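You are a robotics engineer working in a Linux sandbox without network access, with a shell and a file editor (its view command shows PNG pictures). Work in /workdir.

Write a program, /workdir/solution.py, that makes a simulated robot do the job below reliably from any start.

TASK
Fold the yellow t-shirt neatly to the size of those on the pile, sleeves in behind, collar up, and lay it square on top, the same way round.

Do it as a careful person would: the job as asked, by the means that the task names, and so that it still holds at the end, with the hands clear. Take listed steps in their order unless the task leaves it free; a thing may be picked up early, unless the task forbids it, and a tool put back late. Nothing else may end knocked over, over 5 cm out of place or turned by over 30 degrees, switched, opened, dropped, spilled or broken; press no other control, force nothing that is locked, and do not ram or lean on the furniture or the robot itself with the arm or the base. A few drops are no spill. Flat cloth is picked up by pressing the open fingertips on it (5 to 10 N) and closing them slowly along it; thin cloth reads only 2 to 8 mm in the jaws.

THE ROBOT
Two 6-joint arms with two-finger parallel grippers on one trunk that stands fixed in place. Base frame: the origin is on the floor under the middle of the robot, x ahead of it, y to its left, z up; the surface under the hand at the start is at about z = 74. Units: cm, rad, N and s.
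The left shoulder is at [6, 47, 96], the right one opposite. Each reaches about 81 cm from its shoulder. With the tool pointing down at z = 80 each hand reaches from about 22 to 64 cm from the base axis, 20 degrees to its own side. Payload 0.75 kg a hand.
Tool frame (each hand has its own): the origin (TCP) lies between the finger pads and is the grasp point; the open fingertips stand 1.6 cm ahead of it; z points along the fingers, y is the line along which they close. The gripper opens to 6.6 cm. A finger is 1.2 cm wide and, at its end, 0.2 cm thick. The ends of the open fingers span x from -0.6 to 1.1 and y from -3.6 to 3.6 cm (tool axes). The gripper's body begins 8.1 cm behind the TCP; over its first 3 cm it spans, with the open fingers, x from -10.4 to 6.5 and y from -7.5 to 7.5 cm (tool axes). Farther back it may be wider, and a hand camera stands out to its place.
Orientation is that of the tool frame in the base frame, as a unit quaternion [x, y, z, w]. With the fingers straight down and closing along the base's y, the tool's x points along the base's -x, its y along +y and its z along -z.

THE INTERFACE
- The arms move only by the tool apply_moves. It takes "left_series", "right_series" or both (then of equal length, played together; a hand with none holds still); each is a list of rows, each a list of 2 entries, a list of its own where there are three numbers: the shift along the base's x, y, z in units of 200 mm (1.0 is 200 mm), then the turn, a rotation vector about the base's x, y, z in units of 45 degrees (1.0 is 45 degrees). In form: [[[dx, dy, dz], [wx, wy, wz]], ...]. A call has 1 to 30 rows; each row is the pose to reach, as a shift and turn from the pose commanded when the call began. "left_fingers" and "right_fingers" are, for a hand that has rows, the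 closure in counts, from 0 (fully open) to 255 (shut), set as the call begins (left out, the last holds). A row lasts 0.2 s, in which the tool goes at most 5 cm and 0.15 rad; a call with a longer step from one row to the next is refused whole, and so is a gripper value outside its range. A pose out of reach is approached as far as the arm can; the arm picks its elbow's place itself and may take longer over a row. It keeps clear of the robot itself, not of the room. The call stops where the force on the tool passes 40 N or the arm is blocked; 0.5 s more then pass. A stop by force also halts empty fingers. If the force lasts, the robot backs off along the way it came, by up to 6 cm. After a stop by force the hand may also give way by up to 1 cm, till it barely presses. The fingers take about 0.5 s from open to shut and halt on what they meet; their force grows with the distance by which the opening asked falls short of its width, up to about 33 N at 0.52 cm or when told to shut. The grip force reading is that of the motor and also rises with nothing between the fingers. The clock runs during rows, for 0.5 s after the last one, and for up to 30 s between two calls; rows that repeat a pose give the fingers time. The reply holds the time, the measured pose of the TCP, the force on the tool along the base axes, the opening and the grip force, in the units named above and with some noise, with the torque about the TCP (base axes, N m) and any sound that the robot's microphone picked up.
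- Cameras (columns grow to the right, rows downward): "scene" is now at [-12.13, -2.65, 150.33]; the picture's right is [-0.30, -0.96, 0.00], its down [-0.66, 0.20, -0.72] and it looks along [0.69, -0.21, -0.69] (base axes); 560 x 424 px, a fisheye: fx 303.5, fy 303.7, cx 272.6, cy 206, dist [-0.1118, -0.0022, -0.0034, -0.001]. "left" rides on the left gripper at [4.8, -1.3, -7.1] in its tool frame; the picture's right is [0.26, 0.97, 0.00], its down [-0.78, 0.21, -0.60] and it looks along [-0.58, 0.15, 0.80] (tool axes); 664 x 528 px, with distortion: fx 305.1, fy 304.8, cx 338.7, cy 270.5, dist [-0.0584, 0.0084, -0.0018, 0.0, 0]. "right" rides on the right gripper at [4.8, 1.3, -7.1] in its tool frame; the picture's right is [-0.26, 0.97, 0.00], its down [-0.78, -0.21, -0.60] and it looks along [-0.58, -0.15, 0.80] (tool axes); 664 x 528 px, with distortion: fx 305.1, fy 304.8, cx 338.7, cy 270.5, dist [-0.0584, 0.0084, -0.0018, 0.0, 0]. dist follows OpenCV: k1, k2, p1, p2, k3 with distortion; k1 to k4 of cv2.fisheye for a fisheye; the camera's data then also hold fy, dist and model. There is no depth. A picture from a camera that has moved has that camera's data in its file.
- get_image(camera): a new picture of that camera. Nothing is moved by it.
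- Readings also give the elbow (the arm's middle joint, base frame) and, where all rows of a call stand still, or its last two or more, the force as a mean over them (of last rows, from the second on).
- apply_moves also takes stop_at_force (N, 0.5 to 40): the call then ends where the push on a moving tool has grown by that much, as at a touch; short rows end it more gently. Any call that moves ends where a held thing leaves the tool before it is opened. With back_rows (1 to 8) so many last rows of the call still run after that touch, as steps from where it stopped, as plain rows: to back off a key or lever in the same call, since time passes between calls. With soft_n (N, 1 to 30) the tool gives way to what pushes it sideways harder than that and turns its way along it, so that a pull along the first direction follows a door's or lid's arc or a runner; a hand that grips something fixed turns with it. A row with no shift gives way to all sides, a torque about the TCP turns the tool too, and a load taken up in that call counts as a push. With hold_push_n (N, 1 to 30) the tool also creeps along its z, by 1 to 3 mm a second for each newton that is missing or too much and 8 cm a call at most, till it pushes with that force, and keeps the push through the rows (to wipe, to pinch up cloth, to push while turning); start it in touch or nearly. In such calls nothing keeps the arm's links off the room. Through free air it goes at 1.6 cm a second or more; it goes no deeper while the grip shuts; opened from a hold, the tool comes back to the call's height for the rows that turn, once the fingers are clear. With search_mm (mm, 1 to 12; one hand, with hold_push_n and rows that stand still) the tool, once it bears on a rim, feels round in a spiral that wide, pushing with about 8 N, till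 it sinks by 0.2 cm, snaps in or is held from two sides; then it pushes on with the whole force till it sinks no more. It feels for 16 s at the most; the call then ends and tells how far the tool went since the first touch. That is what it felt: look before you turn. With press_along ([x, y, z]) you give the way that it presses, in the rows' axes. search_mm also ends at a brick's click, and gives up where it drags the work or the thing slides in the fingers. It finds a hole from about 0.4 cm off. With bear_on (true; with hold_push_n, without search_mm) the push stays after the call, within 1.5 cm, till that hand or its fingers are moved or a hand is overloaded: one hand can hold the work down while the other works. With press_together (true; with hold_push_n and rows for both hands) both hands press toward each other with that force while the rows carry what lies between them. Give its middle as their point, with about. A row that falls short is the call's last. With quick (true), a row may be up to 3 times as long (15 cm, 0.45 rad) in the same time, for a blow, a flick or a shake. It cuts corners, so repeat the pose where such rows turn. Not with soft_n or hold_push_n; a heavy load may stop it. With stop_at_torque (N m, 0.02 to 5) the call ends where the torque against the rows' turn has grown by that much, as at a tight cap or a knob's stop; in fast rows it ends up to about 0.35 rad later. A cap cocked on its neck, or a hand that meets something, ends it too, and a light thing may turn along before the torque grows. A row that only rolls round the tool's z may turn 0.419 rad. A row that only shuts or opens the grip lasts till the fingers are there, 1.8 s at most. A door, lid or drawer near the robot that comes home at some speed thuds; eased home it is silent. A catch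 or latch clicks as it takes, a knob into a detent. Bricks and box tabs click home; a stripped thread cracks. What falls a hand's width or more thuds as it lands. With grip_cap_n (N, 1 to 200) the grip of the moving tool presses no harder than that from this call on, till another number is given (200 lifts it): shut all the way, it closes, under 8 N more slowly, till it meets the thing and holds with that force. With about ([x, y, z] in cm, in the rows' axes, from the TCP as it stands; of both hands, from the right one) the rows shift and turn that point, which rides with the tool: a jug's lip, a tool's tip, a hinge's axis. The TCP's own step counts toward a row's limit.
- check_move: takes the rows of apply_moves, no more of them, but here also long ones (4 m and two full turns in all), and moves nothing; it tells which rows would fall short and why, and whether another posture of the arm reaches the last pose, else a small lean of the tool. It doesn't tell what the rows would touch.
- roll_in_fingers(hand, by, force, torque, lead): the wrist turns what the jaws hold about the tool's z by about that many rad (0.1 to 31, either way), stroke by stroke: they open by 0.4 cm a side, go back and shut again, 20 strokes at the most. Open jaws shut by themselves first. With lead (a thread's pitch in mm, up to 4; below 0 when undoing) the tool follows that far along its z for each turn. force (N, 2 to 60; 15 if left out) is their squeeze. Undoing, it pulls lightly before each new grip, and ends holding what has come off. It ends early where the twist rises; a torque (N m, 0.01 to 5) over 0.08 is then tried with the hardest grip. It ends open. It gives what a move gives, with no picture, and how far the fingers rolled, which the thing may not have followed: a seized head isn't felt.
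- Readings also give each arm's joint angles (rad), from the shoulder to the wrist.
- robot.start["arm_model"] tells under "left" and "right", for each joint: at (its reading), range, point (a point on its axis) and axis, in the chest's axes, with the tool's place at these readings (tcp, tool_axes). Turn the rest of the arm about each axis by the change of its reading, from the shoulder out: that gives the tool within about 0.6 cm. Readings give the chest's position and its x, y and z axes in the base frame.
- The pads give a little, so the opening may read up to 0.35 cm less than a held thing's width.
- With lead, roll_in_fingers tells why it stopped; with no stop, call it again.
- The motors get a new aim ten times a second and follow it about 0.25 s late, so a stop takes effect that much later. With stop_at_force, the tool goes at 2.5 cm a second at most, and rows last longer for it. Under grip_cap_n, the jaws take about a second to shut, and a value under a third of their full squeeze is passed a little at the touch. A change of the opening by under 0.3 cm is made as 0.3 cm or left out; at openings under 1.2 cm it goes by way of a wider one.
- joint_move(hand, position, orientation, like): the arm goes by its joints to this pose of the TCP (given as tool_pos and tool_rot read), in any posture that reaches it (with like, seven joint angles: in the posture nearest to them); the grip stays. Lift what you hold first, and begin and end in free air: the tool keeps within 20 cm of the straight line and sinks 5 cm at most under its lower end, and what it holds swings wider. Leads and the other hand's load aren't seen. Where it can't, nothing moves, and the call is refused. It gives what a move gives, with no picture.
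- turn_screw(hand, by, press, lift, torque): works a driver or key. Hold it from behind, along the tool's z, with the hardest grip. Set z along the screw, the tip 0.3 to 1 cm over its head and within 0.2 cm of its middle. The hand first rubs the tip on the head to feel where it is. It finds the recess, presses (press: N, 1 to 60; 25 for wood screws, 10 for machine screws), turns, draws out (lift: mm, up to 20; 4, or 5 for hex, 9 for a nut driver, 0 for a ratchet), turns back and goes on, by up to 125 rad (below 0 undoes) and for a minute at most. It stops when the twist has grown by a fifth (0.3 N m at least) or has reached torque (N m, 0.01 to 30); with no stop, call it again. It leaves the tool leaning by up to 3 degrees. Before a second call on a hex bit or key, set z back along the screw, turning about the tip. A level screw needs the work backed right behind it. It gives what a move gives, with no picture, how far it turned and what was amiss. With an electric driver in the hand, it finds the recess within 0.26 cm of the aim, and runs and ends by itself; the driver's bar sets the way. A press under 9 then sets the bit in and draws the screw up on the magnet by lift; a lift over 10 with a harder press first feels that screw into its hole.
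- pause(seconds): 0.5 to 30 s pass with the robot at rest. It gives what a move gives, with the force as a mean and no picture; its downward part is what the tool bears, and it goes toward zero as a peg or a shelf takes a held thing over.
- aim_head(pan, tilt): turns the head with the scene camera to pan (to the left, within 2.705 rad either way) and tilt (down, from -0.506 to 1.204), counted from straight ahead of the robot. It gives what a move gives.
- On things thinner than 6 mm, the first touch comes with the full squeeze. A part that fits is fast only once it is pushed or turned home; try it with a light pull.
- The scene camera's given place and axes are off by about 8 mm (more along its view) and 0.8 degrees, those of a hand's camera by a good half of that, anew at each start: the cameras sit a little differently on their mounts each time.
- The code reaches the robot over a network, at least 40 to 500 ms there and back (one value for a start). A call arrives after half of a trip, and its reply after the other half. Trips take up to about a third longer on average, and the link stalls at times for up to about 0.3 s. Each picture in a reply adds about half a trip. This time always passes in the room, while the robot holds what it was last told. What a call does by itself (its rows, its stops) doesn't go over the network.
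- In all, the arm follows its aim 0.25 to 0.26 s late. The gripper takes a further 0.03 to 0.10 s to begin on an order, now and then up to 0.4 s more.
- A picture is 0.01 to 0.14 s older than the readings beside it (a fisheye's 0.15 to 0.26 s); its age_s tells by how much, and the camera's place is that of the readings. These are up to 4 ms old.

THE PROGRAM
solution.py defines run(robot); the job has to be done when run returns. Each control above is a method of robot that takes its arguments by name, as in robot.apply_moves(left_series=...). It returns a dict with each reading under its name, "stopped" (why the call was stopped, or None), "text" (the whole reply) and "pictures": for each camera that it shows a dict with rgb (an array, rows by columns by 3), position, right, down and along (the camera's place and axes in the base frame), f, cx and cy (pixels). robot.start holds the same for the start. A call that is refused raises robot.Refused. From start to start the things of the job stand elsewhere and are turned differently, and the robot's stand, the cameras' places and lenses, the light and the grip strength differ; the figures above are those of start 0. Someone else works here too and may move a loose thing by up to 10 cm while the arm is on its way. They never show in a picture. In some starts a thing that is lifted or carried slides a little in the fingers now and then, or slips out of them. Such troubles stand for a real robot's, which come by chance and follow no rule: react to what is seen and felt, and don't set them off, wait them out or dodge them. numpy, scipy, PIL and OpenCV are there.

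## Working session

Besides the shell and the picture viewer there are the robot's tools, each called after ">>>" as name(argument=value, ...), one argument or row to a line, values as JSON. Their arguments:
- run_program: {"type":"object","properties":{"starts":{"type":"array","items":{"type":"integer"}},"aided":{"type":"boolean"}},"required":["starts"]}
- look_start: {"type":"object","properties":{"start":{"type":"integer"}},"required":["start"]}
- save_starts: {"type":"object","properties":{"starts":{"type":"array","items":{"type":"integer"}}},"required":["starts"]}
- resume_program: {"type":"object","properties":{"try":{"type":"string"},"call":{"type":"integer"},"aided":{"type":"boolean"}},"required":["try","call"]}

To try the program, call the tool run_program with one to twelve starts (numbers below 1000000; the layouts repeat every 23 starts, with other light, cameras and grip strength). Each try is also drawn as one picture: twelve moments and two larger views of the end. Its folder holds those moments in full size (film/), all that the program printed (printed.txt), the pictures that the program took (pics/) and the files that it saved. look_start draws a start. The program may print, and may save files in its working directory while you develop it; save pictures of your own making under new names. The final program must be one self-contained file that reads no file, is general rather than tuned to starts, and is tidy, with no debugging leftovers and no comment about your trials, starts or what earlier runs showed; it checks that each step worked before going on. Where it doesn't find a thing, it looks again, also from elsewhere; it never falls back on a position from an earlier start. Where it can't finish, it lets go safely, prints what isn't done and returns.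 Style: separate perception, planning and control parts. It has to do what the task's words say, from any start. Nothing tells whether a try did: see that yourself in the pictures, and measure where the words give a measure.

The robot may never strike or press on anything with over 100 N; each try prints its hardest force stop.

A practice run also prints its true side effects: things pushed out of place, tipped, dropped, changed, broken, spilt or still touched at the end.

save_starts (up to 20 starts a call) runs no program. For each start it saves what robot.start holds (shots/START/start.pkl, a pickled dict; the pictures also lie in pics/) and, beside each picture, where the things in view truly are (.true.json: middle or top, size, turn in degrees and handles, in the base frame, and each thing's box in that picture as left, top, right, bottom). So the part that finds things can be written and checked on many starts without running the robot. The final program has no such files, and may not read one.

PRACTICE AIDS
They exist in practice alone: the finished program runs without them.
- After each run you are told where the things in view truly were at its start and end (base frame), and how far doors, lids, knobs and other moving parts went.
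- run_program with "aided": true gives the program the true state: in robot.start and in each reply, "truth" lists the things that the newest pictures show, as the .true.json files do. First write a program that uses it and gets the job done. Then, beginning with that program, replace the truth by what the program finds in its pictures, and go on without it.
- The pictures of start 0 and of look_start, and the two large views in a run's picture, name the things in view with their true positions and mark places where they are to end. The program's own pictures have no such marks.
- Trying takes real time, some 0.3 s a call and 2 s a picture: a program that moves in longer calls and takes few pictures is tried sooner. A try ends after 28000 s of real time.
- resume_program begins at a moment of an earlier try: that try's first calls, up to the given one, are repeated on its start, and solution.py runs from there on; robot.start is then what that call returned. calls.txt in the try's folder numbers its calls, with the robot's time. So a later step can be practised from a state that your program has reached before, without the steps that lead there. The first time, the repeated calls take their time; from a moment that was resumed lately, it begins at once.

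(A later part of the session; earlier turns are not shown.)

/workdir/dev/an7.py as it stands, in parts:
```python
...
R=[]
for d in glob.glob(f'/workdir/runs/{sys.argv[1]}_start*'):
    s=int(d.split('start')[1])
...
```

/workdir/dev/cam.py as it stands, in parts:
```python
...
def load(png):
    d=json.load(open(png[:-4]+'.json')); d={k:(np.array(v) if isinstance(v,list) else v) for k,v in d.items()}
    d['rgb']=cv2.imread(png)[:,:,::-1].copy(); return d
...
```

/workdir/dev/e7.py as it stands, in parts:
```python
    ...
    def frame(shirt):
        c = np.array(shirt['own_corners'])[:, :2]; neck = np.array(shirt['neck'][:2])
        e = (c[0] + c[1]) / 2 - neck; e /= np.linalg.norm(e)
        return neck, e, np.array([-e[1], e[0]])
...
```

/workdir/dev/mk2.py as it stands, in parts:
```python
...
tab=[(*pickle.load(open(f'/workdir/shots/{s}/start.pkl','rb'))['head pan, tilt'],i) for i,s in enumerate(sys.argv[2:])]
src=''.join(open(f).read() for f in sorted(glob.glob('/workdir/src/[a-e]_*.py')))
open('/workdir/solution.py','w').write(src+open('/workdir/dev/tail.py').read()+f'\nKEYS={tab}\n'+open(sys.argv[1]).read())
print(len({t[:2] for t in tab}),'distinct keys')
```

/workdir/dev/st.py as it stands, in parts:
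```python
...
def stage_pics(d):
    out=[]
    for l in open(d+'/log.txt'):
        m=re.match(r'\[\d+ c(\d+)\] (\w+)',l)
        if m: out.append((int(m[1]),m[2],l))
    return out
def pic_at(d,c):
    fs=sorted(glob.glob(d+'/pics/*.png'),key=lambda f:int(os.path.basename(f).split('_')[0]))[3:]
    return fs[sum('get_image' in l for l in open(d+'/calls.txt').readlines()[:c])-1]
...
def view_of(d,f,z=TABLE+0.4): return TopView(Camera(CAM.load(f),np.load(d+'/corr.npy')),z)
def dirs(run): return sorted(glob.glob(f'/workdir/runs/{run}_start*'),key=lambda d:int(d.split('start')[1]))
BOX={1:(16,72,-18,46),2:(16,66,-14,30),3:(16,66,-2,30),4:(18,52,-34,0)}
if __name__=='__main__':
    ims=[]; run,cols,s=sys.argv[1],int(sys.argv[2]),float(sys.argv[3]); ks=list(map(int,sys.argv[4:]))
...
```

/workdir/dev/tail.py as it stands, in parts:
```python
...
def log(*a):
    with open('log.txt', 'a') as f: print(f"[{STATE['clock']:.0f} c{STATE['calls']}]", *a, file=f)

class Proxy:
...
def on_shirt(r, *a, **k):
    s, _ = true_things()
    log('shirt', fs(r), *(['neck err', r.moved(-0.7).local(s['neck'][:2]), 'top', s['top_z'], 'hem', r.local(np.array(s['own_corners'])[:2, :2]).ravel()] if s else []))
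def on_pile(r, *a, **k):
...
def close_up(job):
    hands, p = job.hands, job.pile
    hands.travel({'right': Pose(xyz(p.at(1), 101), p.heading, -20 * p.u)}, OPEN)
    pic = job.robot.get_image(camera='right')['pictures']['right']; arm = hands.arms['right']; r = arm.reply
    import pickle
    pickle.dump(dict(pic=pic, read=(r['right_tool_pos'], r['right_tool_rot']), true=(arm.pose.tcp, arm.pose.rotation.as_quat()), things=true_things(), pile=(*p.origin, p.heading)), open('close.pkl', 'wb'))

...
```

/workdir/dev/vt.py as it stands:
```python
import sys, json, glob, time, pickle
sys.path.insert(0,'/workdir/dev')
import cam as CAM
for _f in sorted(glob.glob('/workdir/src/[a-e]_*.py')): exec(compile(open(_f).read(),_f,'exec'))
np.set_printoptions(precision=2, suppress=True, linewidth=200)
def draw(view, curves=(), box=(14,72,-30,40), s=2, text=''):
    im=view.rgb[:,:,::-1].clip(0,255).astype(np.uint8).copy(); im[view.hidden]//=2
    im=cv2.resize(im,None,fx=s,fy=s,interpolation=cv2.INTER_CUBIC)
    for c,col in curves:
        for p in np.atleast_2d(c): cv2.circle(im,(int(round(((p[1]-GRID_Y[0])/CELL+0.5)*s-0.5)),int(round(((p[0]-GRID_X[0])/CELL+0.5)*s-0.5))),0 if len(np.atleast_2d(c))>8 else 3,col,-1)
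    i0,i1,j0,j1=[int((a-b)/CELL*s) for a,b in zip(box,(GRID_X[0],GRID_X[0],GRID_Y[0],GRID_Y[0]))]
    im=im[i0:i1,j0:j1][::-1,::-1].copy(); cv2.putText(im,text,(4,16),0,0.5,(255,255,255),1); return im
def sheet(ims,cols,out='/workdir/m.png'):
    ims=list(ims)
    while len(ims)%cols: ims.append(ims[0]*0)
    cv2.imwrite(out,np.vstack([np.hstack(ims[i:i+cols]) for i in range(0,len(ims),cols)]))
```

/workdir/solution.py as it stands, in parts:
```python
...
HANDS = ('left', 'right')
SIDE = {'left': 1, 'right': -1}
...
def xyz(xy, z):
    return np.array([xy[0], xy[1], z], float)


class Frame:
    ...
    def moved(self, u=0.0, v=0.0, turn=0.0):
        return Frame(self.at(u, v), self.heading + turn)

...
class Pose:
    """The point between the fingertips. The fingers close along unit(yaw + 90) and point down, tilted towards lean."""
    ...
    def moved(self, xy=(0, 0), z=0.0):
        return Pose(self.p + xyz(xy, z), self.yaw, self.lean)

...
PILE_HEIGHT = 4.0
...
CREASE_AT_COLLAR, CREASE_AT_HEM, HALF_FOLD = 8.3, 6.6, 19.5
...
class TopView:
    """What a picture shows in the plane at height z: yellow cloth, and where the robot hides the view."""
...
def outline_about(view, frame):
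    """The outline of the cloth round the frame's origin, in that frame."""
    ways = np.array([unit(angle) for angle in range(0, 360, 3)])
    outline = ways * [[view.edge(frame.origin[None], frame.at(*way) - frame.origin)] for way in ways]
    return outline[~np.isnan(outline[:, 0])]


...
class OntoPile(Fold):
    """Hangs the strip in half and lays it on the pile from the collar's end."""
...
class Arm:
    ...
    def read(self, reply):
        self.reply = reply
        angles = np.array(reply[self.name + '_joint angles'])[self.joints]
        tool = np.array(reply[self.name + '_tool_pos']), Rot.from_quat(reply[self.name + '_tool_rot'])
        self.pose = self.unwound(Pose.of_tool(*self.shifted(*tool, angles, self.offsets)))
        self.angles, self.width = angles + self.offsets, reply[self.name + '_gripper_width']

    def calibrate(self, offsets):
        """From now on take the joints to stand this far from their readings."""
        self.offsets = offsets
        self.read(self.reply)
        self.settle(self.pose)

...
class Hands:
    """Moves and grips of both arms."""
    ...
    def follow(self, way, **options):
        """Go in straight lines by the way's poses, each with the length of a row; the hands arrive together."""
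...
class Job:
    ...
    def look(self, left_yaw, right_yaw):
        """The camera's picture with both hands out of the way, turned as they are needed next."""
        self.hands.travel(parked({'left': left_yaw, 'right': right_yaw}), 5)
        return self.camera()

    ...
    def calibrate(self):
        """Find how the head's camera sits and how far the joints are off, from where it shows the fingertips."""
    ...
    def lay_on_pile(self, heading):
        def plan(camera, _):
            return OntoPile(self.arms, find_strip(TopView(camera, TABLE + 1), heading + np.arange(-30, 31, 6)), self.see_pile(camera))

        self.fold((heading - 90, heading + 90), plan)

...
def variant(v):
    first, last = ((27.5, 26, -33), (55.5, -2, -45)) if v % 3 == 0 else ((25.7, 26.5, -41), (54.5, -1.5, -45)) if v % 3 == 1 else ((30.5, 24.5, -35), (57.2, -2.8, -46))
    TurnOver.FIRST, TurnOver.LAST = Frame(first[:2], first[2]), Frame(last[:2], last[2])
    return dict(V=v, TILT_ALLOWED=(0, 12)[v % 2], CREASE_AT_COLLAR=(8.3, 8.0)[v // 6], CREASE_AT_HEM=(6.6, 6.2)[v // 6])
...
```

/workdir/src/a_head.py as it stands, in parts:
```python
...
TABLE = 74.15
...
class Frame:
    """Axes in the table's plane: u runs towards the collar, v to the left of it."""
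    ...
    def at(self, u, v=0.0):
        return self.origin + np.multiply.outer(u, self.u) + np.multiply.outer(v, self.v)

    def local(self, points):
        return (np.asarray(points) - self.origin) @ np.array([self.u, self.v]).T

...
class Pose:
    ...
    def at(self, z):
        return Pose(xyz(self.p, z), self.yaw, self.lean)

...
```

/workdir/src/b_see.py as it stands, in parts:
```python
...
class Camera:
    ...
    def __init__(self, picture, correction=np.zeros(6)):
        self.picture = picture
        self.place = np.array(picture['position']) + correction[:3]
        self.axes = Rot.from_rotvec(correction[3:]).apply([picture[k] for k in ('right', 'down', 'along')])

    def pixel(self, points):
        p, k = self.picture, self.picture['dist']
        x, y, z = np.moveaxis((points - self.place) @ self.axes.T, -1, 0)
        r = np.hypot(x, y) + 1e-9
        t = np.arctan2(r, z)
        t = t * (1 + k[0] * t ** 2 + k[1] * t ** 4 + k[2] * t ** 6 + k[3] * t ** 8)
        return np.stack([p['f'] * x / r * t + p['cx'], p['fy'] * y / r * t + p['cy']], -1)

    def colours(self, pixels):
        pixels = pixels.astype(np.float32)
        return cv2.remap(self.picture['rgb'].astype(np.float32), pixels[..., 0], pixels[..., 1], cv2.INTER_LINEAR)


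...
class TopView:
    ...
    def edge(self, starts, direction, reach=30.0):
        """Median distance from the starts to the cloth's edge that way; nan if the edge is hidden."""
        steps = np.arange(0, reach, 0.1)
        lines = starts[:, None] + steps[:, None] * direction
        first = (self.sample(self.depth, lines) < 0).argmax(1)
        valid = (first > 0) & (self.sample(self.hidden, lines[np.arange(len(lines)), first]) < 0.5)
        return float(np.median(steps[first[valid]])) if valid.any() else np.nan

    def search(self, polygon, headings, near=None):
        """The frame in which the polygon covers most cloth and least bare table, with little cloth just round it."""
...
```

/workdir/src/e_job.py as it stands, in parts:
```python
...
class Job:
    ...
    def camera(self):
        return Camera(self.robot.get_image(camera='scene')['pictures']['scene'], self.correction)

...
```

```bash
cd /workdir; grep -h CHECK runs/028_start21/log.txt | cut -c1-260
```

```text
[188 c105] CHECK -20 27 left hand would fall short: row 3, 4 (row 3: the arm would meet the robot's body; short by 1.8 cm and 0.0 rad; another posture of the arm reaches the last pose) right hand would fall short: row 2, 3, 4 (row 2: the arm can't take that po
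[188 c106] CHECK -20 29 right hand would fall short: row 2, 3, 4 (row 2: the arm would meet the robot's body; short by 3.8 cm and 0.017 rad; another posture of the arm reaches the last pose)
[188 c107] CHECK -20 31 right hand would fall short: row 2, 3, 4 (row 2: the arm would meet the robot's body; short by 1.5 cm and 0.0 rad; another posture of the arm reaches the last pose)
[188 c108] CHECK -20 33 right hand would fall short: row 3 (row 3: the arm would meet the robot's body; short by 1.9 cm and 0.0 rad; another posture of the arm reaches the last pose)
[188 c109] CHECK -20 35 every row is in reach
[188 c110] CHECK -20 37 every row is in reach
[188 c111] CHECK -10 27 left hand would fall short: row 2, 3, 4 (row 2: the arm would meet the robot's body; short by 2.2 cm and 0.0 rad; another posture of the arm reaches the last pose) right hand would fall short: row 2, 3, 4 (row 2: the arm would meet the 
[188 c112] CHECK -10 29 left hand would fall short: row 3, 4 (row 3: the arm would meet the robot's body; short by 1.6 cm and 0.0 rad; another posture of the arm reaches the last pose) right hand would fall short: row 2, 3, 4 (row 2: the arm would meet the rob
[188 c113] CHECK -10 31 right hand would fall short: row 3 (row 3: the arm would meet the robot's body; short by 2.5 cm and 0.0 rad; another posture of the arm reaches the last pose)
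[188 c114] CHECK -10 33 right hand would fall short: row 3 (row 3: the arm would meet the robot's body; short by 0.8 cm and 0.0 rad; another posture of the arm reaches the last pose)
[188 c115] CHECK -10 35 every row is in reach
[188 c116] CHECK -10 37 every row is in reach
[188 c117] CHECK 0 27 left hand would fall short: row 2, 3 (row 2: the arm would meet the robot's body; short by 3.2 cm and 0.0 rad; another posture of the arm reaches the last pose) right hand would fall short: row 2, 3, 4 (row 2: the arm would meet the robot
[188 c118] CHECK 0 29 left hand would fall short: row 2, 3, 4 (row 2: the arm would meet the robot's body; short by 1.2 cm and 0.0 rad; another posture of the arm reaches the last pose) right hand would fall short: row 2, 3, 4 (row 2: the arm would meet the ro
[188 c119] CHECK 0 31 left hand would fall short: row 3 (row 3: the arm would meet the robot's body; short by 1.2 cm and 0.0 rad; another posture of the arm reaches the last pose) right hand would fall short: row 3 (row 3: the arm would meet the robot's body; 
[188 c120] CHECK 0 33 every row is in reach
[188 c121] CHECK 0 35 every row is in reach
[188 c122] CHECK 0 37 every row is in reach
[188 c123] CHECK 10 27 left hand would fall short: row 2, 3 (row 2: the arm would meet the robot's body; short by 3.1 cm and 0.0 rad; another posture of the arm reaches the last pose) right hand would fall short: row 2, 3, 4 (row 2: the arm would meet the robo
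[188 c124] CHECK 10 29 left hand would fall short: row 2, 3, 4 (row 2: the arm would meet the robot's body; short by 2.5 cm and 0.0 rad; another posture of the arm reaches the last pose) right hand would fall short: row 3 (row 3: the arm would meet the robot's
[188 c125] CHECK 10 31 left hand would fall short: row 3 (row 3: the arm would meet the robot's body; short by 2.5 cm and 0.0 rad; another posture of the arm reaches the last pose)
[188 c126] CHECK 10 33 left hand would fall short: row 3 (row 3: the arm would meet the robot's body; short by 0.6 cm and 0.0 rad; another posture of the arm reaches the last pose)
[188 c127] CHECK 10 35 every row is in reach
[188 c128] CHECK 10 37 every row is in reach
[188 c129] CHECK 20 27 left hand would fall short: row 2, 3 (row 2: the arm would meet the robot's body; short by 3.1 cm and 0.0 rad; another posture of the arm reaches the last pose) right hand would fall short: row 3, 4 (row 3: the arm would meet the robot's
[188 c130] CHECK 20 29 left hand would fall short: row 2, 3 (row 2: the arm would meet the robot's body; short by 3.1 cm and 0.0 rad; another posture of the arm reaches the last pose)
[188 c131] CHECK 20 31 left hand would fall short: row 2, 3, 4 (row 2: the arm would meet the robot's body; short by 1.1 cm and 0.0 rad; another posture of the arm reaches the last pose)
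[188 c132] CHECK 20 33 left hand would fall short: row 3 (row 3: the arm would meet the robot's body; short by 1.5 cm and 0.0 rad; another posture of the arm reaches the last pose)
[188 c133] CHECK 20 35 every row is in reach
[188 c134] CHECK 20 37 every row is in reach
```

View /workdir/m.png

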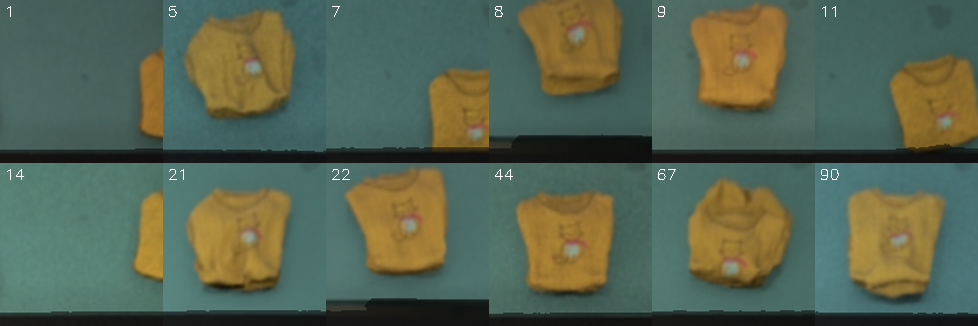

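```bash
cd /workdir/dev; cat > cu.py <<'EOF'
"""cu.py run : rectified hand-camera close-ups with the true top slab's outline"""
from vt import *
import os
def pinhole(pic,place,axes,P):
    x,y,z=np.moveaxis((P-place)@axes.T,-1,0); x,y=x/z,y/z
    k1,k2,p1,p2,k3=pic['dist']; r2=x*x+y*y; g=1+k1*r2+k2*r2**2+k3*r2**3
    xd=x*g+2*p1*x*y+p2*(r2+2*x*x); yd=y*g+p1*(r2+2*y*y)+2*p2*x*y
    return np.stack([pic['f']*xd+pic['cx'],pic['fy']*yd+pic['cy']],-1)
def closeup(d,z=79.6,S=10,R=16):
    c=pickle.load(open(d+'/close.pkl','rb')); pic=c['pic']
    p0,r0=np.array(c['read'][0]),Rot.from_quat(c['read'][1]); p1,r1=np.array(c['true'][0]),Rot.from_quat(c['true'][1])
    dr=r1*r0.inv(); place=p1+dr.apply(np.array(pic['position'])-p0); axes=dr.apply([pic[k] for k in('right','down','along')])
    s,slabs=c['things']
    top=Frame(slabs[0]['centre'][:2],slabs[0]['yaw']+90) if slabs else Frame(c['pile'][:2],c['pile'][2])
    u,v=np.meshgrid(np.arange(R,-R,-1/S),np.arange(R,-R,-1/S),indexing='ij')
    P=np.dstack([top.at(u,v),np.full(u.shape,z)])
    px=pinhole(pic,place,axes,P).astype(np.float32)
    im=cv2.remap(pic['rgb'][:,:,::-1].copy(),px[...,0],px[...,1],cv2.INTER_LINEAR)
    im=np.clip(im*(200/np.percentile(im.max(-1),98)),0,255).astype(np.uint8)
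    f=lambda q:(int((R-q[1])*S),int((R-q[0])*S))
    cv2.rectangle(im,f((9.95,9)),f((-9.95,-9)),(255,255,255),1)
    cv2.rectangle(im,f((11.45,10.5)),f((-11.45,-10.5)),(0,0,255),1)
    if s:
        for q in top.local(np.array(s['corners'])[:,:2]): cv2.circle(im,f(q),3,(255,0,0),-1)
        for q in top.local(np.array(s['own_corners'])[:,:2]): cv2.circle(im,f(q),3,(0,255,0),-1)
        cv2.circle(im,f(top.local(s['neck'][:2])),3,(255,0,255),-1)
    cv2.putText(im,d.split('start')[1],(4,16),0,0.6,(255,255,255),1)
    return im
if __name__=='__main__':
    ds=sorted(glob.glob(f'/workdir/runs/{sys.argv[1]}_start*'),key=lambda d:int(d.split('start')[1]))
    sheet([closeup(d) for d in ds if os.path.exists(d+'/close.pkl')],4)
EOF
python cu.py 028; python - <<'EOF'
import pickle
c=pickle.load(open('/workdir/runs/028_start44/close.pkl','rb')); print(c['things'])
EOF
cat ../runs/028_start44/printed.txt | tail -20
```

```text
({'name': 'yellow t-shirt', 'centre': [34.4, -27.9, 79.4], 'corners': [[26.4, -19.3, 80.0], [25.5, -35.1, 79.2], [43.1, -37.6, 78.4], [44.0, -19.0, 79.3]], 'top_z': 81.4, 'own_corners': [[40.7, -25.5, 78.7], [40.1, -31.6, 78.9], [41.6, -26.0, 78.8], [39.6, -29.5, 78.4]], 'lies_open': 0.31, 'neck': [44.7, -28.5, 78.2]}, [{'name': 'folded yellow t-shirt', 'centre': [35.2, -27.2, 77.0], 'size': [18.0, 19.9, 2.0], 'yaw': -94.0, 'tilt': 0, 'foot_top_z': [76.0, 78.1]}, {'name': 'folded yellow t-shirt', 'centre': [36.2, -26.6, 75.0], 'size': [18.0, 19.9, 2.0], 'yaw': -97.0, 'tilt': 0, 'foot_top_z': [73.7, 76.2]}])
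```

View /workdir/m.png

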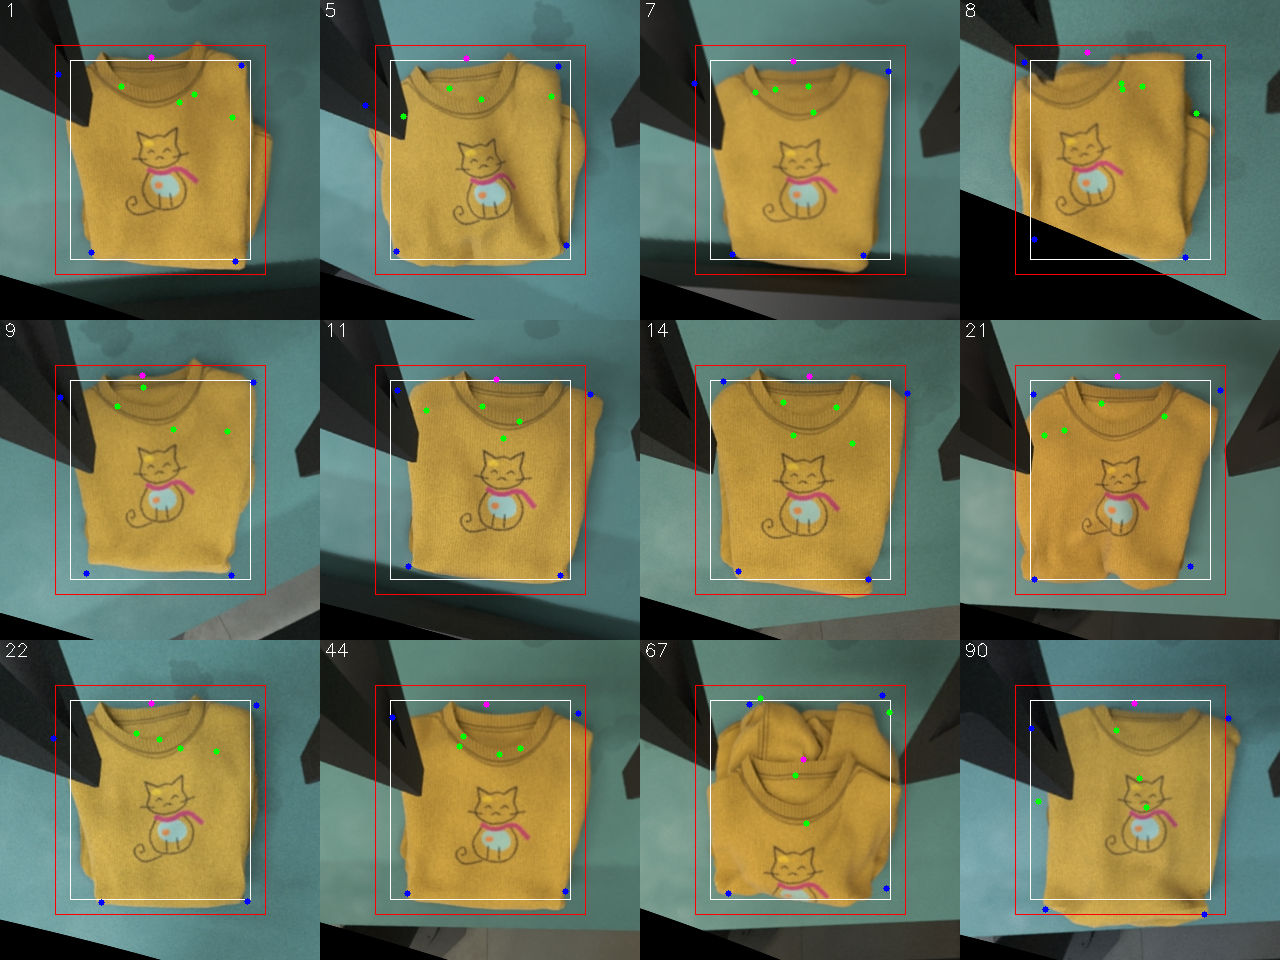

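```bash
cd /workdir/dev; cat > sv.py <<'EOF'
"""sv.py run cols stage... : views (in the shirt's frame) at the first look that plans a stage: 1 first side, 2 second side, 3 half fold, 4 packet"""
from st import *
def looks(d):
    """stage -> list of (call, frame)"""
    L=stage_pics(d); out={}; laid=0; flipped=None
    for c,kind,l in L:
        if kind=='laid': laid+=1
        if kind=='collar' and flipped is None: flipped=laid
        m=re.search(r'\((-?[\d.]+),(-?[\d.]+),(-?\d+)\)',l)
        if flipped is not None and m and kind in('collar','shirt','pile'):
            st=laid-flipped+1; f=Frame((float(m[1]),float(m[2])),float(m[3]))
            if (st,kind) in((1,'collar'),(2,'shirt'),(3,'collar')): out.setdefault(st,[]).append((c,f))
            if kind=='pile': pile=f
        if kind=='outline': out[4]=[(c,pile)]
    return out
def framed(view,f,box,S=7,text='',lines=()):
    u,v=np.meshgrid(np.arange(box[1],box[0],-1/S),np.arange(box[3],box[2],-1/S),indexing='ij')
    im=view.camera.colours(view.camera.pixel(np.dstack([f.at(u,v),np.full(u.shape,view.z)])))[:,:,::-1]
    im=np.clip(im*(215/np.percentile(im.max(-1),98)),0,255).astype(np.uint8).copy()
    for q in lines: cv2.circle(im,(int((box[3]-q[1])*S),int((box[1]-q[0])*S)),0,(255,255,255),-1)
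    cv2.putText(im,text,(4,16),0,0.5,(255,255,255),1); return im
FB={1:(-43,4,-26,26),2:(-43,4,-26,14),3:(-43,4,-14,14),4:(-15,15,-15,15)}
if __name__=='__main__':
    run,cols=sys.argv[1],int(sys.argv[2]); k=int(sys.argv[3]); S=float(sys.argv[4]) if len(sys.argv)>4 else 7; ims=[]
    for r in run.split(','):
      for d in dirs(r):
        lk=looks(d).get(k)
        if not lk: continue
        c,f=lk[0]; view=view_of(d,pic_at(d,c),TABLE+{1:.4,2:.6,3:1,4:5}[k])
        lines=[(u,s*9) for u in np.arange(-40,3) for s in(1,-1)] if k<4 else [(u,s*9) for u in np.arange(-10,11) for s in(1,-1)]+[(s*9.95,v) for v in np.arange(-9,10) for s in(1,-1)]
        ims.append(framed(view,f,FB[k],S,d.split('start')[1],lines))
        if k==3:
            us=(-3,-6,-10,-15,-20,-25,-30,-35)
            print(d.split('start')[1].rjust(4),*[np.array([view.edge(f.at(u+np.array([-.3,0,.3])),s*f.v) for u in us]).round(1) for s in(1,-1)],'len',round(view.edge(f.at(-20,np.linspace(-3,3,5)),-f.u)+20,1))
    sheet(ims,cols)
EOF
python sv.py 028 6 3
```

```text
   1 [8.2 8.1 7.8 7.5 7.5 7.5 7.4 7.4] [8.2 8.  7.6 7.5 7.3 7.4 7.5 7.5] len 37.9
   5 [8.1 8.6 8.8 8.2 7.4 6.4 6.2 7.1] [9.2 8.8 8.5 8.2 7.9 7.2 6.8 6.2] len 38.3
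   7 [8.  7.9 7.5 7.2 7.1 6.6 6.5 6.1] [8.2 7.8 7.5 7.1 6.9 6.4 6.4 6.1] len 37.8
   8 [8.3 8.1 7.7 7.6 7.8 8.  7.9 7.7] [8.7 8.2 7.9 7.8 7.9 7.7 7.6 8. ] len 38.2
   9 [7.8 7.6 7.1 6.9 7.2 7.7 7.3 7.1] [8.  7.7 7.5 7.3 7.5 7.7 7.9 8.7] len 36.6
  11 [8.8 8.6 8.2 7.9 7.9 7.8 7.6 7.2] [8.6 8.5 8.2 7.9 7.8 7.8 8.  7.2] len 37.7
  14 [7.9 7.6 7.3 7.1 7.  6.9 6.8 5. ] [7.5 7.5 7.2 6.9 6.9 7.2 7.6 8.1] len 37.5
  21 [9.  9.4 8.9 7.8 8.8 9.1 9.4 7.5] [9.4 9.1 8.5 7.9 7.4 6.7 6.5 8. ] len 36.8
  22 [8.5 8.2 7.6 7.  7.5 7.4 7.4 7.3] [7.9 8.  7.5 7.4 7.4 7.5 7.8 7.6] len nan
  44 [8.9 8.8 8.2 8.  7.9 7.9 7.6 7.6] [9.4 8.8 8.3 7.8 7.6 7.3 7.2 8. ] len 37.7
  67 [7.9 8.1 8.1 8.2 8.3 7.8 6.5 1.9] [ 8.   7.7  7.9  7.8  8.  10.5 13.2  8.5] len 35.0
  90 [8.5 8.5 8.  7.8 7.7 7.5 6.6 1.6] [8.8 8.4 8.1 7.8 7.5 7.6 7.8 6.4] len 35.1
```

View /workdir/m.png

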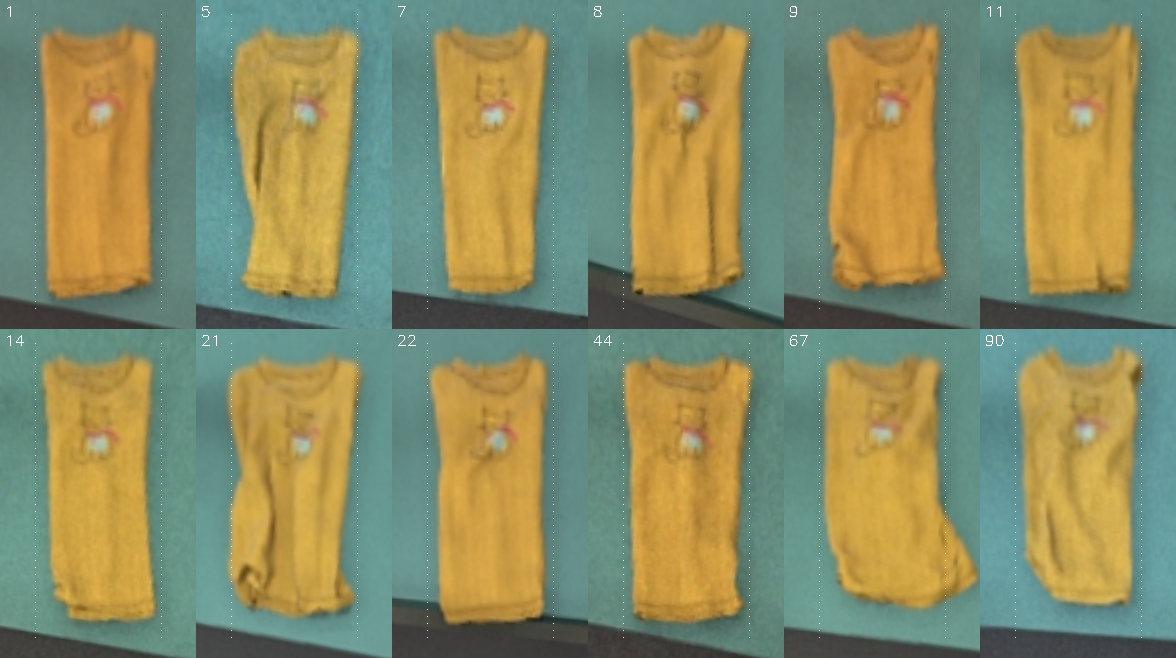

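```bash
cd /workdir/dev; ls -lt | head -60; grep -l "'Z'" *.py; ls ../runs | sed 's/_start.*//' | sort | uniq -c | tr '\n' ' '
```

```text
total 308
-rw-r--r-- 1 agent agent  2239 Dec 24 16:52 sv.py
-rw-r--r-- 1 agent agent  1943 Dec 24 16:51 cu.py
-rw-r--r-- 1 agent agent  1498 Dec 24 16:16 w8.py
-rw-r--r-- 1 agent agent  3199 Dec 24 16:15 dry.py
-rw-r--r-- 1 agent agent  6394 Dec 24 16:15 tail.py
-rw-r--r-- 1 agent agent   872 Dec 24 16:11 z3.py
-rw-r--r-- 1 agent agent   831 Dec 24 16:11 z4.py
-rw-r--r-- 1 agent agent   894 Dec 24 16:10 z2.py
-rw-r--r-- 1 agent agent   496 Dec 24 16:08 z1.py
-rw-r--r-- 1 agent agent  1176 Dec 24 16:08 an7.py
-rw-r--r-- 1 agent agent  1532 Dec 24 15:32 w7.py
-rw-r--r-- 1 agent agent   706 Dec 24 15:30 pw.py
-rw-r--r-- 1 agent agent   780 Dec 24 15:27 lay.py
-rw-r--r-- 1 agent agent  3584 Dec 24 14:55 w6.py
-rw-r--r-- 1 agent agent   309 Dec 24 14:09 w5.py
-rw-r--r-- 1 agent agent   736 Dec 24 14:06 w4.py
-rw-r--r-- 1 agent agent   268 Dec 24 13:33 w3.py
-rw-r--r-- 1 agent agent   812 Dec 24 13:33 v9.py
-rw-r--r-- 1 agent agent  1431 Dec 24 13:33 st.py
-rw-r--r-- 1 agent agent  2159 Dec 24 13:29 v8.py
-rw-r--r-- 1 agent agent  1822 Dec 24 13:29 v7.py
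-rw-r--r-- 1 agent agent   882 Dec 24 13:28 v6.py
-rw-r--r-- 1 agent agent  1281 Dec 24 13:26 w2.py
-rw-r--r-- 1 agent agent  1082 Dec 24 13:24 corr019.pkl
-rw-r--r-- 1 agent agent  2141 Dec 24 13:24 v5.py
-rw-r--r-- 1 agent agent   187 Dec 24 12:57 w1.py
-rw-r--r-- 1 agent agent   481 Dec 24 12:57 mk2.py
-rw-r--r-- 1 agent agent  1147 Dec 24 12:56 t3.py
-rw-r--r-- 1 agent agent  1070 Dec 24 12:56 vt.py
-rw-r--r-- 1 agent agent   838 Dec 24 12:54 v4.py
-rw-r--r-- 1 agent agent 44512 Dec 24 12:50 calib.pkl
-rw-r--r-- 1 agent agent  2143 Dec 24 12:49 v3.py
-rw-r--r-- 1 agent agent   975 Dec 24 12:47 v2.py
-rw-r--r-- 1 agent agent   530 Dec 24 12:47 v1.py
-rw-r--r-- 1 agent agent  9005 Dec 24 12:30 e9.py
-rw-r--r-- 1 agent agent  9646 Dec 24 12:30 ctl.py
-rw-r--r-- 1 agent agent  2582 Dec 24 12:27 p1.py
-rw-r--r-- 1 agent agent   503 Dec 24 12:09 cmp.py
-rw-r--r-- 1 agent agent  1627 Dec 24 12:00 t2.py
-rw-r--r-- 1 agent agent   768 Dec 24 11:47 t1.py
-rw-r--r-- 1 agent agent  3435 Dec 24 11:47 head8.py
-rw-r--r-- 1 agent agent  7112 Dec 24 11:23 e8.py
-rw-r--r-- 1 agent agent   596 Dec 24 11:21 om.py
-rw-r--r-- 1 agent agent  6704 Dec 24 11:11 e7.py
-rw-r--r-- 1 agent agent  5336 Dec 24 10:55 e6.py
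-rw-r--r-- 1 agent agent  1254 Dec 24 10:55 ops.py
-rw-r--r-- 1 agent agent   988 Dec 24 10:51 e5.py
-rw-r--r-- 1 agent agent  2747 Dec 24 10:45 e4.py
-rw-r--r-- 1 agent agent   363 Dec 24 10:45 mk.py
-rw-r--r-- 1 agent agent  1556 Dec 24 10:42 an3b.py
-rw-r--r-- 1 agent agent   740 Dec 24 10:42 an3.py
-rw-r--r-- 1 agent agent  1195 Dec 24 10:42 kin.py
-rw-r--r-- 1 agent agent  1368 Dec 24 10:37 e3.py
-rw-r--r-- 1 agent agent  1963 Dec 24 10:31 e2.py
-rw-r--r-- 1 agent agent  3318 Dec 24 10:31 lib1.py
-rw-r--r-- 1 agent agent  2038 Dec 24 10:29 cam.py
-rw-r--r-- 1 agent agent   664 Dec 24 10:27 mont.py
-rw-r--r-- 1 agent agent  1491 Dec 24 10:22 e1.py
-rw-r--r-- 1 agent agent  2782 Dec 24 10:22 lib0.py
w6.py
      1 002       1 004       3 005       3 006       6 009       1 010       9 011      12 012      12 013       1 014       1 015       1 016       1 017      12 018      12 019       8 020      12 021       1 022       1 023      12 024      12 026      12 027      12 028 
```

```bash
cd /workdir/dev; cat w6.py; cat w7.py; cat dry.py
```

```text
USE_TRUTH = True
def variant(v):
    return dict(MODE='RRRRZZZZYYYY'[v], CREASE_AT_HEM=(5.5, 6.2, 7, 6.2, 8, 8, 7.3, 7.3, 8.3, 8.3, 8.3, 7.5)[v], CREASE_AT_COLLAR=(9, 8.8, 8.6, 9.3, 8.5, 8.5, 8.7, 8.7, 8.6, 8.6, 8.6, 8.8)[v],
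                LIFT=(0, 0, 0, 0, 15, 13, 15, 17, 15, 16.5, 15, 16.5)[v], N5=((3.2, 4.5), (4, 5.5), (2.2, 4.5), (3.2, 3.5))[v % 4])
LEAN2 = 35
def across(frame, z, half):
    return {h: Pose(xyz(frame.at(0, SIDE[h] * half), TABLE + z), frame.heading - SIDE[h] * 90, -SIDE[h] * LEAN2 * frame.v) for h in HANDS}
def grips_across(arms, frame, half, z):
    return {h: grip_pose(arms[h], frame.at(0, SIDE[h] * half), frame.heading - SIDE[h] * 90, LEAN2, TABLE + z) for h in HANDS}
hanging_half_fold = plan_half_fold
def plan_half_fold(arms, strip, pile):
    if MODE == 'R': return hanging_half_fold(arms, strip, pile)
    g = HALF_FOLD_GRIP; middle = strip.moved(-HALF_FOLD - (0.5 if MODE == 'Y' else 0)); grips = grips_across(arms, middle, g, 0.3); g += 0.1
    if MODE == 'Z':
        last = pile.moved(FOLDED[0, 0] + FOLD_BEYOND_GRIP); first = pile.moved(17)
        way = [(across(middle.moved(1), 3, g), 2), (across(middle.moved(8), LIFT, g), 2.2), (across(first.moved(0, 12, 15), LIFT, g), 2.2), (across(first.moved(0, -1), LIFT, g), 2),
               (across(pile.moved(11), LIFT - 1, g), 1.8), (across(pile.moved(1), PILE_HEIGHT + 4, g), 1.8), (across(last, PILE_HEIGHT + 2.2, g), 1.8)]
        return grips, way, last.moved(turn=180)
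    back = min(17.5, (middle.origin[0] - 28.3) / middle.u[0])
    last = middle.moved(-back)
    way = [(across(middle.moved(1.5), 3, g), 2), (across(middle.moved(9), LIFT, g), 2.2), (across(middle.moved(0), LIFT, g), 2), (across(last.moved(7), LIFT - 5, g), 1.8), (across(last, 2.0, g), 1.8)]
    STATE['packet'] = last.moved(HALF_FOLD - 1.5)
    return grips, way, last.moved(turn=180)
def plan_n5(arms, view, pile):
    p = STATE['packet']
    left, right = side_edges(view, p, -15, -4); p = p.moved(0, (left - right) / 2)
    end = np.mean([view.edge(p.at(-8, s * np.array([5.5, 6, 6.5])), p.u) for s in (1, -1)]) - 8
    s, _ = true_things(); log('on table: end', end, 'fold', view.edge(p.at(-8, np.array([-4., 0, 4])), -p.u) + 8, 'neck', p.local(s['neck'][:2]), 'hem', p.local(np.array(s['own_corners'])[:2, :2]).ravel(), 'corners', p.local(np.array(s['corners'])[:, :2]).ravel(), s['top_z'])
    line = p.moved(end - N5[0]); g = 6.0; grips = grips_across(arms, line, g, 0.8); g += 0.1
    last = pile.moved(9.0 - N5[0] + 0.5); free = 19.5 - N5[0] + 1; first = last.moved(-free + 0.5)
    way = [(across(line.moved(-1), 3.5, g), 2), (across(line.moved(-8), free + 2, g), 2.5), (across(first.moved(3, 16), PILE_HEIGHT + free + 2, g), 2.5), (across(first, PILE_HEIGHT + free + 1.5, g), 2),
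           (across(first.moved(1.5), PILE_HEIGHT + free - 2, g), 1.5), (across(first.moved(free / 2), PILE_HEIGHT + free / 2, g), 1.8), (across(last, PILE_HEIGHT + 2.2, g), 1.8)]
    return grips, way, last
def do(self):
    self.calibrate()
    heading = self.fold_second_side(self.fold_first_side(self.turn_over()))
    home = self.see_pile(self.look(heading - 90, self.pile.heading + 90))
    self.slide_pile(Frame((36, -17.6), 0), np.array([2, 1.5, 10]))
    self.lay_on_pile(heading)
    if MODE == 'Y':
        self.fold((heading - 90, heading + 90), lambda camera, view: plan_n5(self.arms, TopView(camera, TABLE + 1.5), self.see_pile(camera)) if not STATE.update(v=0) else 0, N5[1])
    self.pile_level += 0.7
    self.pile_outline = outline_about(TopView(self.look(-60, 0), self.pile_level), self.pile)
Job.do = do
USE_TRUTH = False
def variant(v): return dict(V=v)
def close_up(job): pass
def do(self):
    self.calibrate(); H = self.hands; rng = np.random.default_rng(V)
    shirt = find_shirt(TopView(self.look(-180, 180)), range(-30, 31, 6))
    combos = [(f, c, o) for f in (4, 6.5, 9.5) for c, o in ((30, 5), (7, 5), (200, 5), (30, 6.6), (30, 3.6), (7, 6.6))]
    for k, i in enumerate(rng.permutation(18)):
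        force, cap, opening = combos[i]
        u = (-36, -30, -24)[k % 3] + rng.uniform(-.7, .7)
        grips = {h: grip_pose(self.arms[h], shirt.at(u, SIDE[h] * (8 + rng.uniform(-.7, .7))), shirt.heading - SIDE[h] * 170, -6) for h in HANDS}
        if k == 0: H.hover(grips, opening)
        else: H.follow([({h: p.moved(z=3) for h, p in grips.items()}, 4), ({h: p.moved(z=0.75) for h, p in grips.items()}, 1.5)], opening=opening, grip_cap_n=200)
        press = H.pressing(force)
        H.play({h: [p.at(H.arms[h].goal.p[2])] * 4 for h, p in grips.items()}, **press)
        st = H.stay(grips, 12 if cap == 7 else 6, opening=0, grip_cap_n=cap, **press)
        w0 = [a.width for a in self.arms.values()]
        if cap == 7 or st: H.stay(grips, 2, opening=0, grip_cap_n=30)
        log('TRIAL', k, round(u), force, cap, opening, *w0, *[a.width for a in self.arms.values()], int(bool(st)), *[round(a.pose.p[2], 2) for a in self.arms.values()])
        H.stay(grips, 3, opening=opening, grip_cap_n=200, **H.pressing(3))
        H.follow([({h: p.moved(z=3) for h, p in H.goals().items()}, 3)])
    self.look(-180, 180)
Job.do = do
"""dry run of all motions on an ideal robot; reports stretch, roll, joint limits, hand distances, time"""
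exec(open("vt.py").read())
C=pickle.load(open('calib.pkl','rb'))
class Fake:
    def __init__(s,st):
        s.start=st; s.r={k:v for k,v in st.items() if k!='pictures'}; s.r['stopped']=None; s.arms={h:Arm(h,st) for h in HANDS}; s.t=0; s.worst={}
        s.lim={h:np.array(st['arm_model'][h]['range'])[s.arms[h].joints] for h in HANDS}
    def apply_moves(s,**k):
        n=0
        for h in HANDS:
            rows=k.get(h+'_series')
            if h+'_fingers' in k: s.r[h+'_gripper_width']=0.6 if k[h+'_fingers']==255 else 5
            if not rows: continue
            assert len(rows)<=30; n=len(rows)
            p0=np.array(s.r[h+'_tool_pos']); r0=Rot.from_quat(s.r[h+'_tool_rot']); a=s.arms[h]; pp,pr=p0,r0
            for d,w in rows:
                p=p0+20*np.array(d); r=Rot.from_rotvec(np.array(w)*np.pi/4)*r0
                assert np.linalg.norm(p-pp)<=5 and (r*pr.inv()).magnitude()<=.15; pp,pr=p,r
                pose=Pose.of_tool(p,r); a.angles=a.inverse(pose,a.angles)
                m=np.degrees(np.minimum(a.angles-s.lim[h][:,0],s.lim[h][:,1]-a.angles))
                for key,val in ((h[0]+'joint',(round(m.min()),int(m.argmin()))),(h[0]+'mount',(round(mount_clearance(pose),1),)),(h[0]+'reach',(round(60-a.stretch(pose),1),)),(h[0]+'lean',(-round(np.hypot(*pose.lean)),)),(h[0]+'q5',(round(abs(np.degrees(a.angles[4]))),))):
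                    s.worst[key]=min(s.worst.get(key,(99,)),val)
            s.r[h+'_tool_pos']=p; s.r[h+'_tool_rot']=r.as_quat(); q=np.zeros(7); q[a.joints]=a.angles; s.r[h+'_joint angles']=q
        s.t+=0.2*n+0.7; return s.r
    def rep(s,tag):
        print(f'  {tag} t={s.t:.0f} cpu={time.process_time()-s.c:.1f}',' '.join(f'{k}:{",".join(map(str,v))}' for k,v in s.worst.items())); s.worst={}; s.c=time.process_time()
Arm.FRICTION_LAG=np.zeros(6)
exec(open(sys.argv[1]).read().split('#---')[0]); globals().update(variant(int(sys.argv[2])))
for s in map(int,sys.argv[3:]):
    f=Fake(pickle.load(open(f'/workdir/shots/{s}/start.pkl','rb'))); H=Hands(f); f.c=time.process_time(); print(s)
    T=C[s][1]; tp=max(T[1:],key=lambda t:t['centre'][2]); home=Frame(tp['centre'][:2],tp['yaw']+90)
    c=np.array(T[0]['own_corners'])[:,:2]; sh=Frame((c[0]+c[1])/2,bearing(c[1]-c[0])-90).moved(LENGTH)
    for p in tour_for_calibration(): H.follow([(p,4.5)],opening=0)
    f.rep('calib')
    def fold(tag,yaws,F):
        H.travel(parked(dict(zip(HANDS,yaws))),5); H.hover(F.grips,5); g=H.pinch(F); print('    grips',[(x.p[:2].round(1),round(x.yaw),x.lean.round()) for x in g.values()]); H.carry(F.way(g)); H.release(F.outward); f.rep(tag); return F
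    hem=lambda: {h:sh.at(-LENGTH,SIDE[h]*13) for h in HANDS}
    if hem()['left'][0]<24: fold('draw',(-90,90),DrawOut(H.arms,sh,hem())); sh=sh.moved(24.6-hem()['left'][0])
    e=fold('flip',(-90,90),TurnOver(H.arms,sh,hem(),home)).last.moved(-35.5,0,180)
    fold('A',(-45,135),FirstSide(H.arms,e,e.moved(-38.3,14.3)))
    s2=Frame((61.3,18.4),14)
    fold('B',(15,165),SecondSide(H.arms,s2,s2.moved(-38.3,-15)))
    fold('half',(-80,100),OntoPile(H.arms,Frame((63,15.5),11),Frame((38,-18),-5)))
```

```bash
cd /workdir; python - <<'EOF'
from PIL import Image
im=Image.open('runs/028_start1/film.png'); print(im.size)
EOF
ls runs/028_start1/film; sed -n 88,100p runs/028_start1/calls.txt | cut -c1-150
```

```text
(1280, 1000)
00_0s.png
01_13s.png
02_29s.png
03_53s.png
04_71s.png
05_100s.png
06_125s.png
07_142s.png
08_171s.png
09_204s.png
10_237s.png
11_257s.png
88 177.8 s apply_moves
89 178.1 s get_image
90 180.1 s apply_moves
91 182.1 s apply_moves
92 183.8 s apply_moves
93 190.7 s apply_moves
94 193.5 s apply_moves
95 195.0 s apply_moves
96 196.7 s apply_moves
97 201.9 s apply_moves
98 203.5 s apply_moves
99 203.8 s get_image
100 207.8 s apply_moves
```

```bash
cd /workdir; grep -E "calibrated|pile|collar" runs/028_start1/log.txt | tail -8 | cut -c1-220; grep calibrated runs/028_start1/log.txt; cat runs/028_start1/printed.txt | tail; python dev/sv.py 2>/dev/null; head -3 runs/028_start1/calls.txt
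```

```text
[170 c85] pile (35.5,-16.8,-6) true [ 0.2  0.  -1. ] true [ 0.8 -0.6 -2. ]
[173 c87] collar (61.6,14.9,11) neck err [0.6 0.7]
[173 c87] pile (35.5,-16.8,-6) true [ 0.2  0.  -1. ] true [ 0.8 -0.6 -2. ]
[204 c99] packet neck [10.2  1.5] centre [-0.4 -0.3] corners [  8.3  10.6  -9.2   7.3 -10.1  -7.1   9.6  -7.5] hem [ 7.4  4.4  4.3 -6.6] top 81.6 pile moved [-0.1  0.1 -0. ]
[221 c109] pile (33.9,-30.4,-9) true [-0.3  0.4  1.5] true [0.6 0.9 1.5]
[237 c118] pile (33.1,-35.7,-7) true [-0.3  0.8  1. ] true [0.5 1.4 1. ]
[250 c126] pile (32.6,-39.8,-6) true [-0.3  1.   1.8] true [0.5 1.7 1.8]
[252 c128] pile (32.6,-39.8,-6) true [-0.3  1.   1.8] true [0.5 1.7 1.8]
[13 c9] calibrated 8 [ 0.7  0.1  0.1 -0.1 -0.5  0.2] [ 0.6  0.2 -0.2 -1.8  0.5 -0. ] [-0.6  0.1  0.   1.5  0.1 -0. ]
1 1.3 s aim_head
2 5.0 s apply_moves
3 5.3 s get_image
```

```bash
cd /workdir/dev; cat > mkx.py <<'EOF'
"""mkx.py variant.py try 'python assignments' : builds solution.py for resume_program"""
import sys, pickle, glob, re, numpy as np
d=f'/workdir/runs/{sys.argv[2]}'; s=sys.argv[2].split('start')[1]
st=pickle.load(open(f'/workdir/shots/{s}/start.pkl','rb'))
line=[l for l in open(d+'/log.txt') if 'calibrated' in l][0]
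nums=[list(map(float,x.split())) for x in re.findall(r'\[([^\]c]*)\]',line)]
src=''.join(open(f).read() for f in sorted(glob.glob('/workdir/src/[a-e]_*.py')))
pre=f"\nMODEL={st['arm_model']!r}\nCORR=np.array({np.load(d+'/corr.npy').tolist()})\nOFFS={dict(left=nums[1],right=nums[2])}\n"
pre=pre.replace('array(','np.array(').replace('np.np.','np.')
body='''
def resumed(robot):
    robot.start.setdefault('arm_model', MODEL)
    job = Job(Proxy(robot)); job.correction = CORR; np.save('corr.npy', CORR)
    for h, arm in job.arms.items(): arm.calibrate(np.radians(OFFS[h]))
    return job
'''
open('/workdir/solution.py','w').write(src+open('/workdir/dev/tail.py').read()+pre+body+open(sys.argv[1]).read()+'\n'+(sys.argv[3] if len(sys.argv)>3 else '')+f'\nTAG={sys.argv[3] if len(sys.argv)>3 else ""!r}\n')
EOF
cat > x1.py <<'EOF'
PICS = False; PITCH = 0; APART = 0.1; DRAG = 0; SHORT = 0
def way(self, grips):
    aside = {h: self.middle.local(grips[h].p[:2])[1] + APART * SIDE[h] for h in HANDS}
    first, free = self.last.moved(HALF_FOLD - 0.5 - SHORT), PILE_HEIGHT + HALF_FOLD + 2
    def hands(frame, z, pitch=0):
        return {h: Pose(xyz(frame.at(0, aside[h]), TABLE + z), frame.heading - SIDE[h] * 90, -SIDE[h] * self.LEAN * frame.v + pitch * frame.u) for h in HANDS}
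    return [(hands(self.middle, 3), 2), (hands(self.middle, free - PILE_HEIGHT), 2.5), (hands(first.moved(0, 16), free), 2.5),
            (hands(first, free, PITCH), 2), (hands(first.moved(-1), free - 4, PITCH), 1.5),
            (hands(first.moved(-9.5), PILE_HEIGHT + 9.5, PITCH), 1.8), (hands(self.last, PILE_HEIGHT + 2.2, PITCH / 2), 1.8)]
OntoPile.way = way
old_carry = Hands.carry
def carry(self, way):
    if PICS:
        for part in (way[:1], way[1:3], way[3:4], way[4:5]):
            self.follow(part)
            for c in ('scene', 'left', 'right'): self.robot.get_image(camera=c)
        way = way[5:]
    old_carry(self, way)
Hands.carry = carry
def run(robot):
    job = resumed(robot); log(TAG); job.pile = Frame((35.5, -16.8), -6)
    try:
        job.lay_on_pile(11)
        outline_about(TopView(job.look(-60, -6), TABLE + 4), job.pile)
        close_up(job)
    except Exception: log(traceback.format_exc()[-600:])
EOF
python mkx.py x1.py 028_start1 'PICS=True'; python -c "
import ast;ast.parse(open('/workdir/solution.py').read())"
```

```text
(no output)
```

>>> resume_program(
  try="028_start1",
  call=86,
  aided=true,
)

```text
start 1: the program ran to its end; ended at 214 s after 30 calls; force stops 1, the hardest at 40 N; side effects: hw pile was pushed out of place; picture: runs/029_start1/film.png
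truly, at the start (base frame, cm): yellow t-shirt middle [40.6, -6.0, 74.2], its own corners (two of the hem, then the upper outer ends) [[20.1, -21.1, 74.2], [20.1, 9.1, 74.3], [50.7, 17.0, 74.3], [50.7, -29.0, 74.3]], the middle of its top edge [58.6, -6.0, 74.2], 100% lying open; folded yellow t-shirt middle [33.6, -38.9, 77.0], turned -92.0 degrees; folded yellow t-shirt middle [34.1, -39.6, 75.0], turned -95.0 degrees
truly, at the end (base frame, cm): yellow t-shirt middle [35.5, -16.9, 79.5], its own corners (two of the hem, then the upper outer ends) [[42.1, -14.3, 78.8], [38.4, -22.8, 78.9], [41.9, -19.2, 78.2], [40.7, -18.1, 78.8]], the middle of its top edge [45.8, -16.1, 77.3], 31% lying open; folded yellow t-shirt middle [35.3, -16.7, 77.0], turned -96.0 degrees; folded yellow t-shirt middle [35.7, -17.5, 75.0], turned -98.0 degrees
```

```bash
cd /workdir; d=$(ls -d runs/* | tail -1); echo $d; cat $d/log.txt | cut -c1-250; ls $d/pics | grep png | tr '\n' ' '
```

```text
runs/029_start1
[0 c0] PICS=True
[174 c2] shirt (62.0,15.2,11) neck err [0.2 0.6] top 76.7 hem [-37.9   2.  -36.7  -1.7]
[174 c2] collar (61.6,14.9,11) neck err [0.7 0.7]
[174 c2] pile (35.5,-16.8,-6) true [ 0.2  0.  -1. ] true [ 0.8 -0.6 -2. ]
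[184 c6] pinch l [42.  16.  74.9] e[0. 0. 0.] y-78 l35 w0.5 | r [43.7  6.8 74.7] e[0. 0. 0.] y101 l36 w0.76
[204 c24] laid l [ 28.6 -10.7  80.2] e[ 0.2  0.2 -0.1] y-96 l35 w0.48 | r [ 27.4 -21.1  80.3] e[ 0.1 -0.1 -0. ] y84 l35 w0.42
[211 c28] outline [-11. -10.] [11.1 10.7]
[211 c28] packet neck [10.4  1.7] centre [ 0.2 -0.2] corners [ 8.3 10.7 -9.1  7.4 -9.2 -7.1  9.8 -9.4] hem [ 6.5  3.1  3.7 -5.7] top 81.8 pile moved [-0.2  0.1  0. ]
112_scene.png 114_scene.png 119_scene.png 120_left.png 121_right.png 123_scene.png 124_left.png 125_right.png 127_scene.png 128_left.png 129_right.png 131_scene.png 132_left.png 133_right.png 138_scene.png 140_right.png 
```

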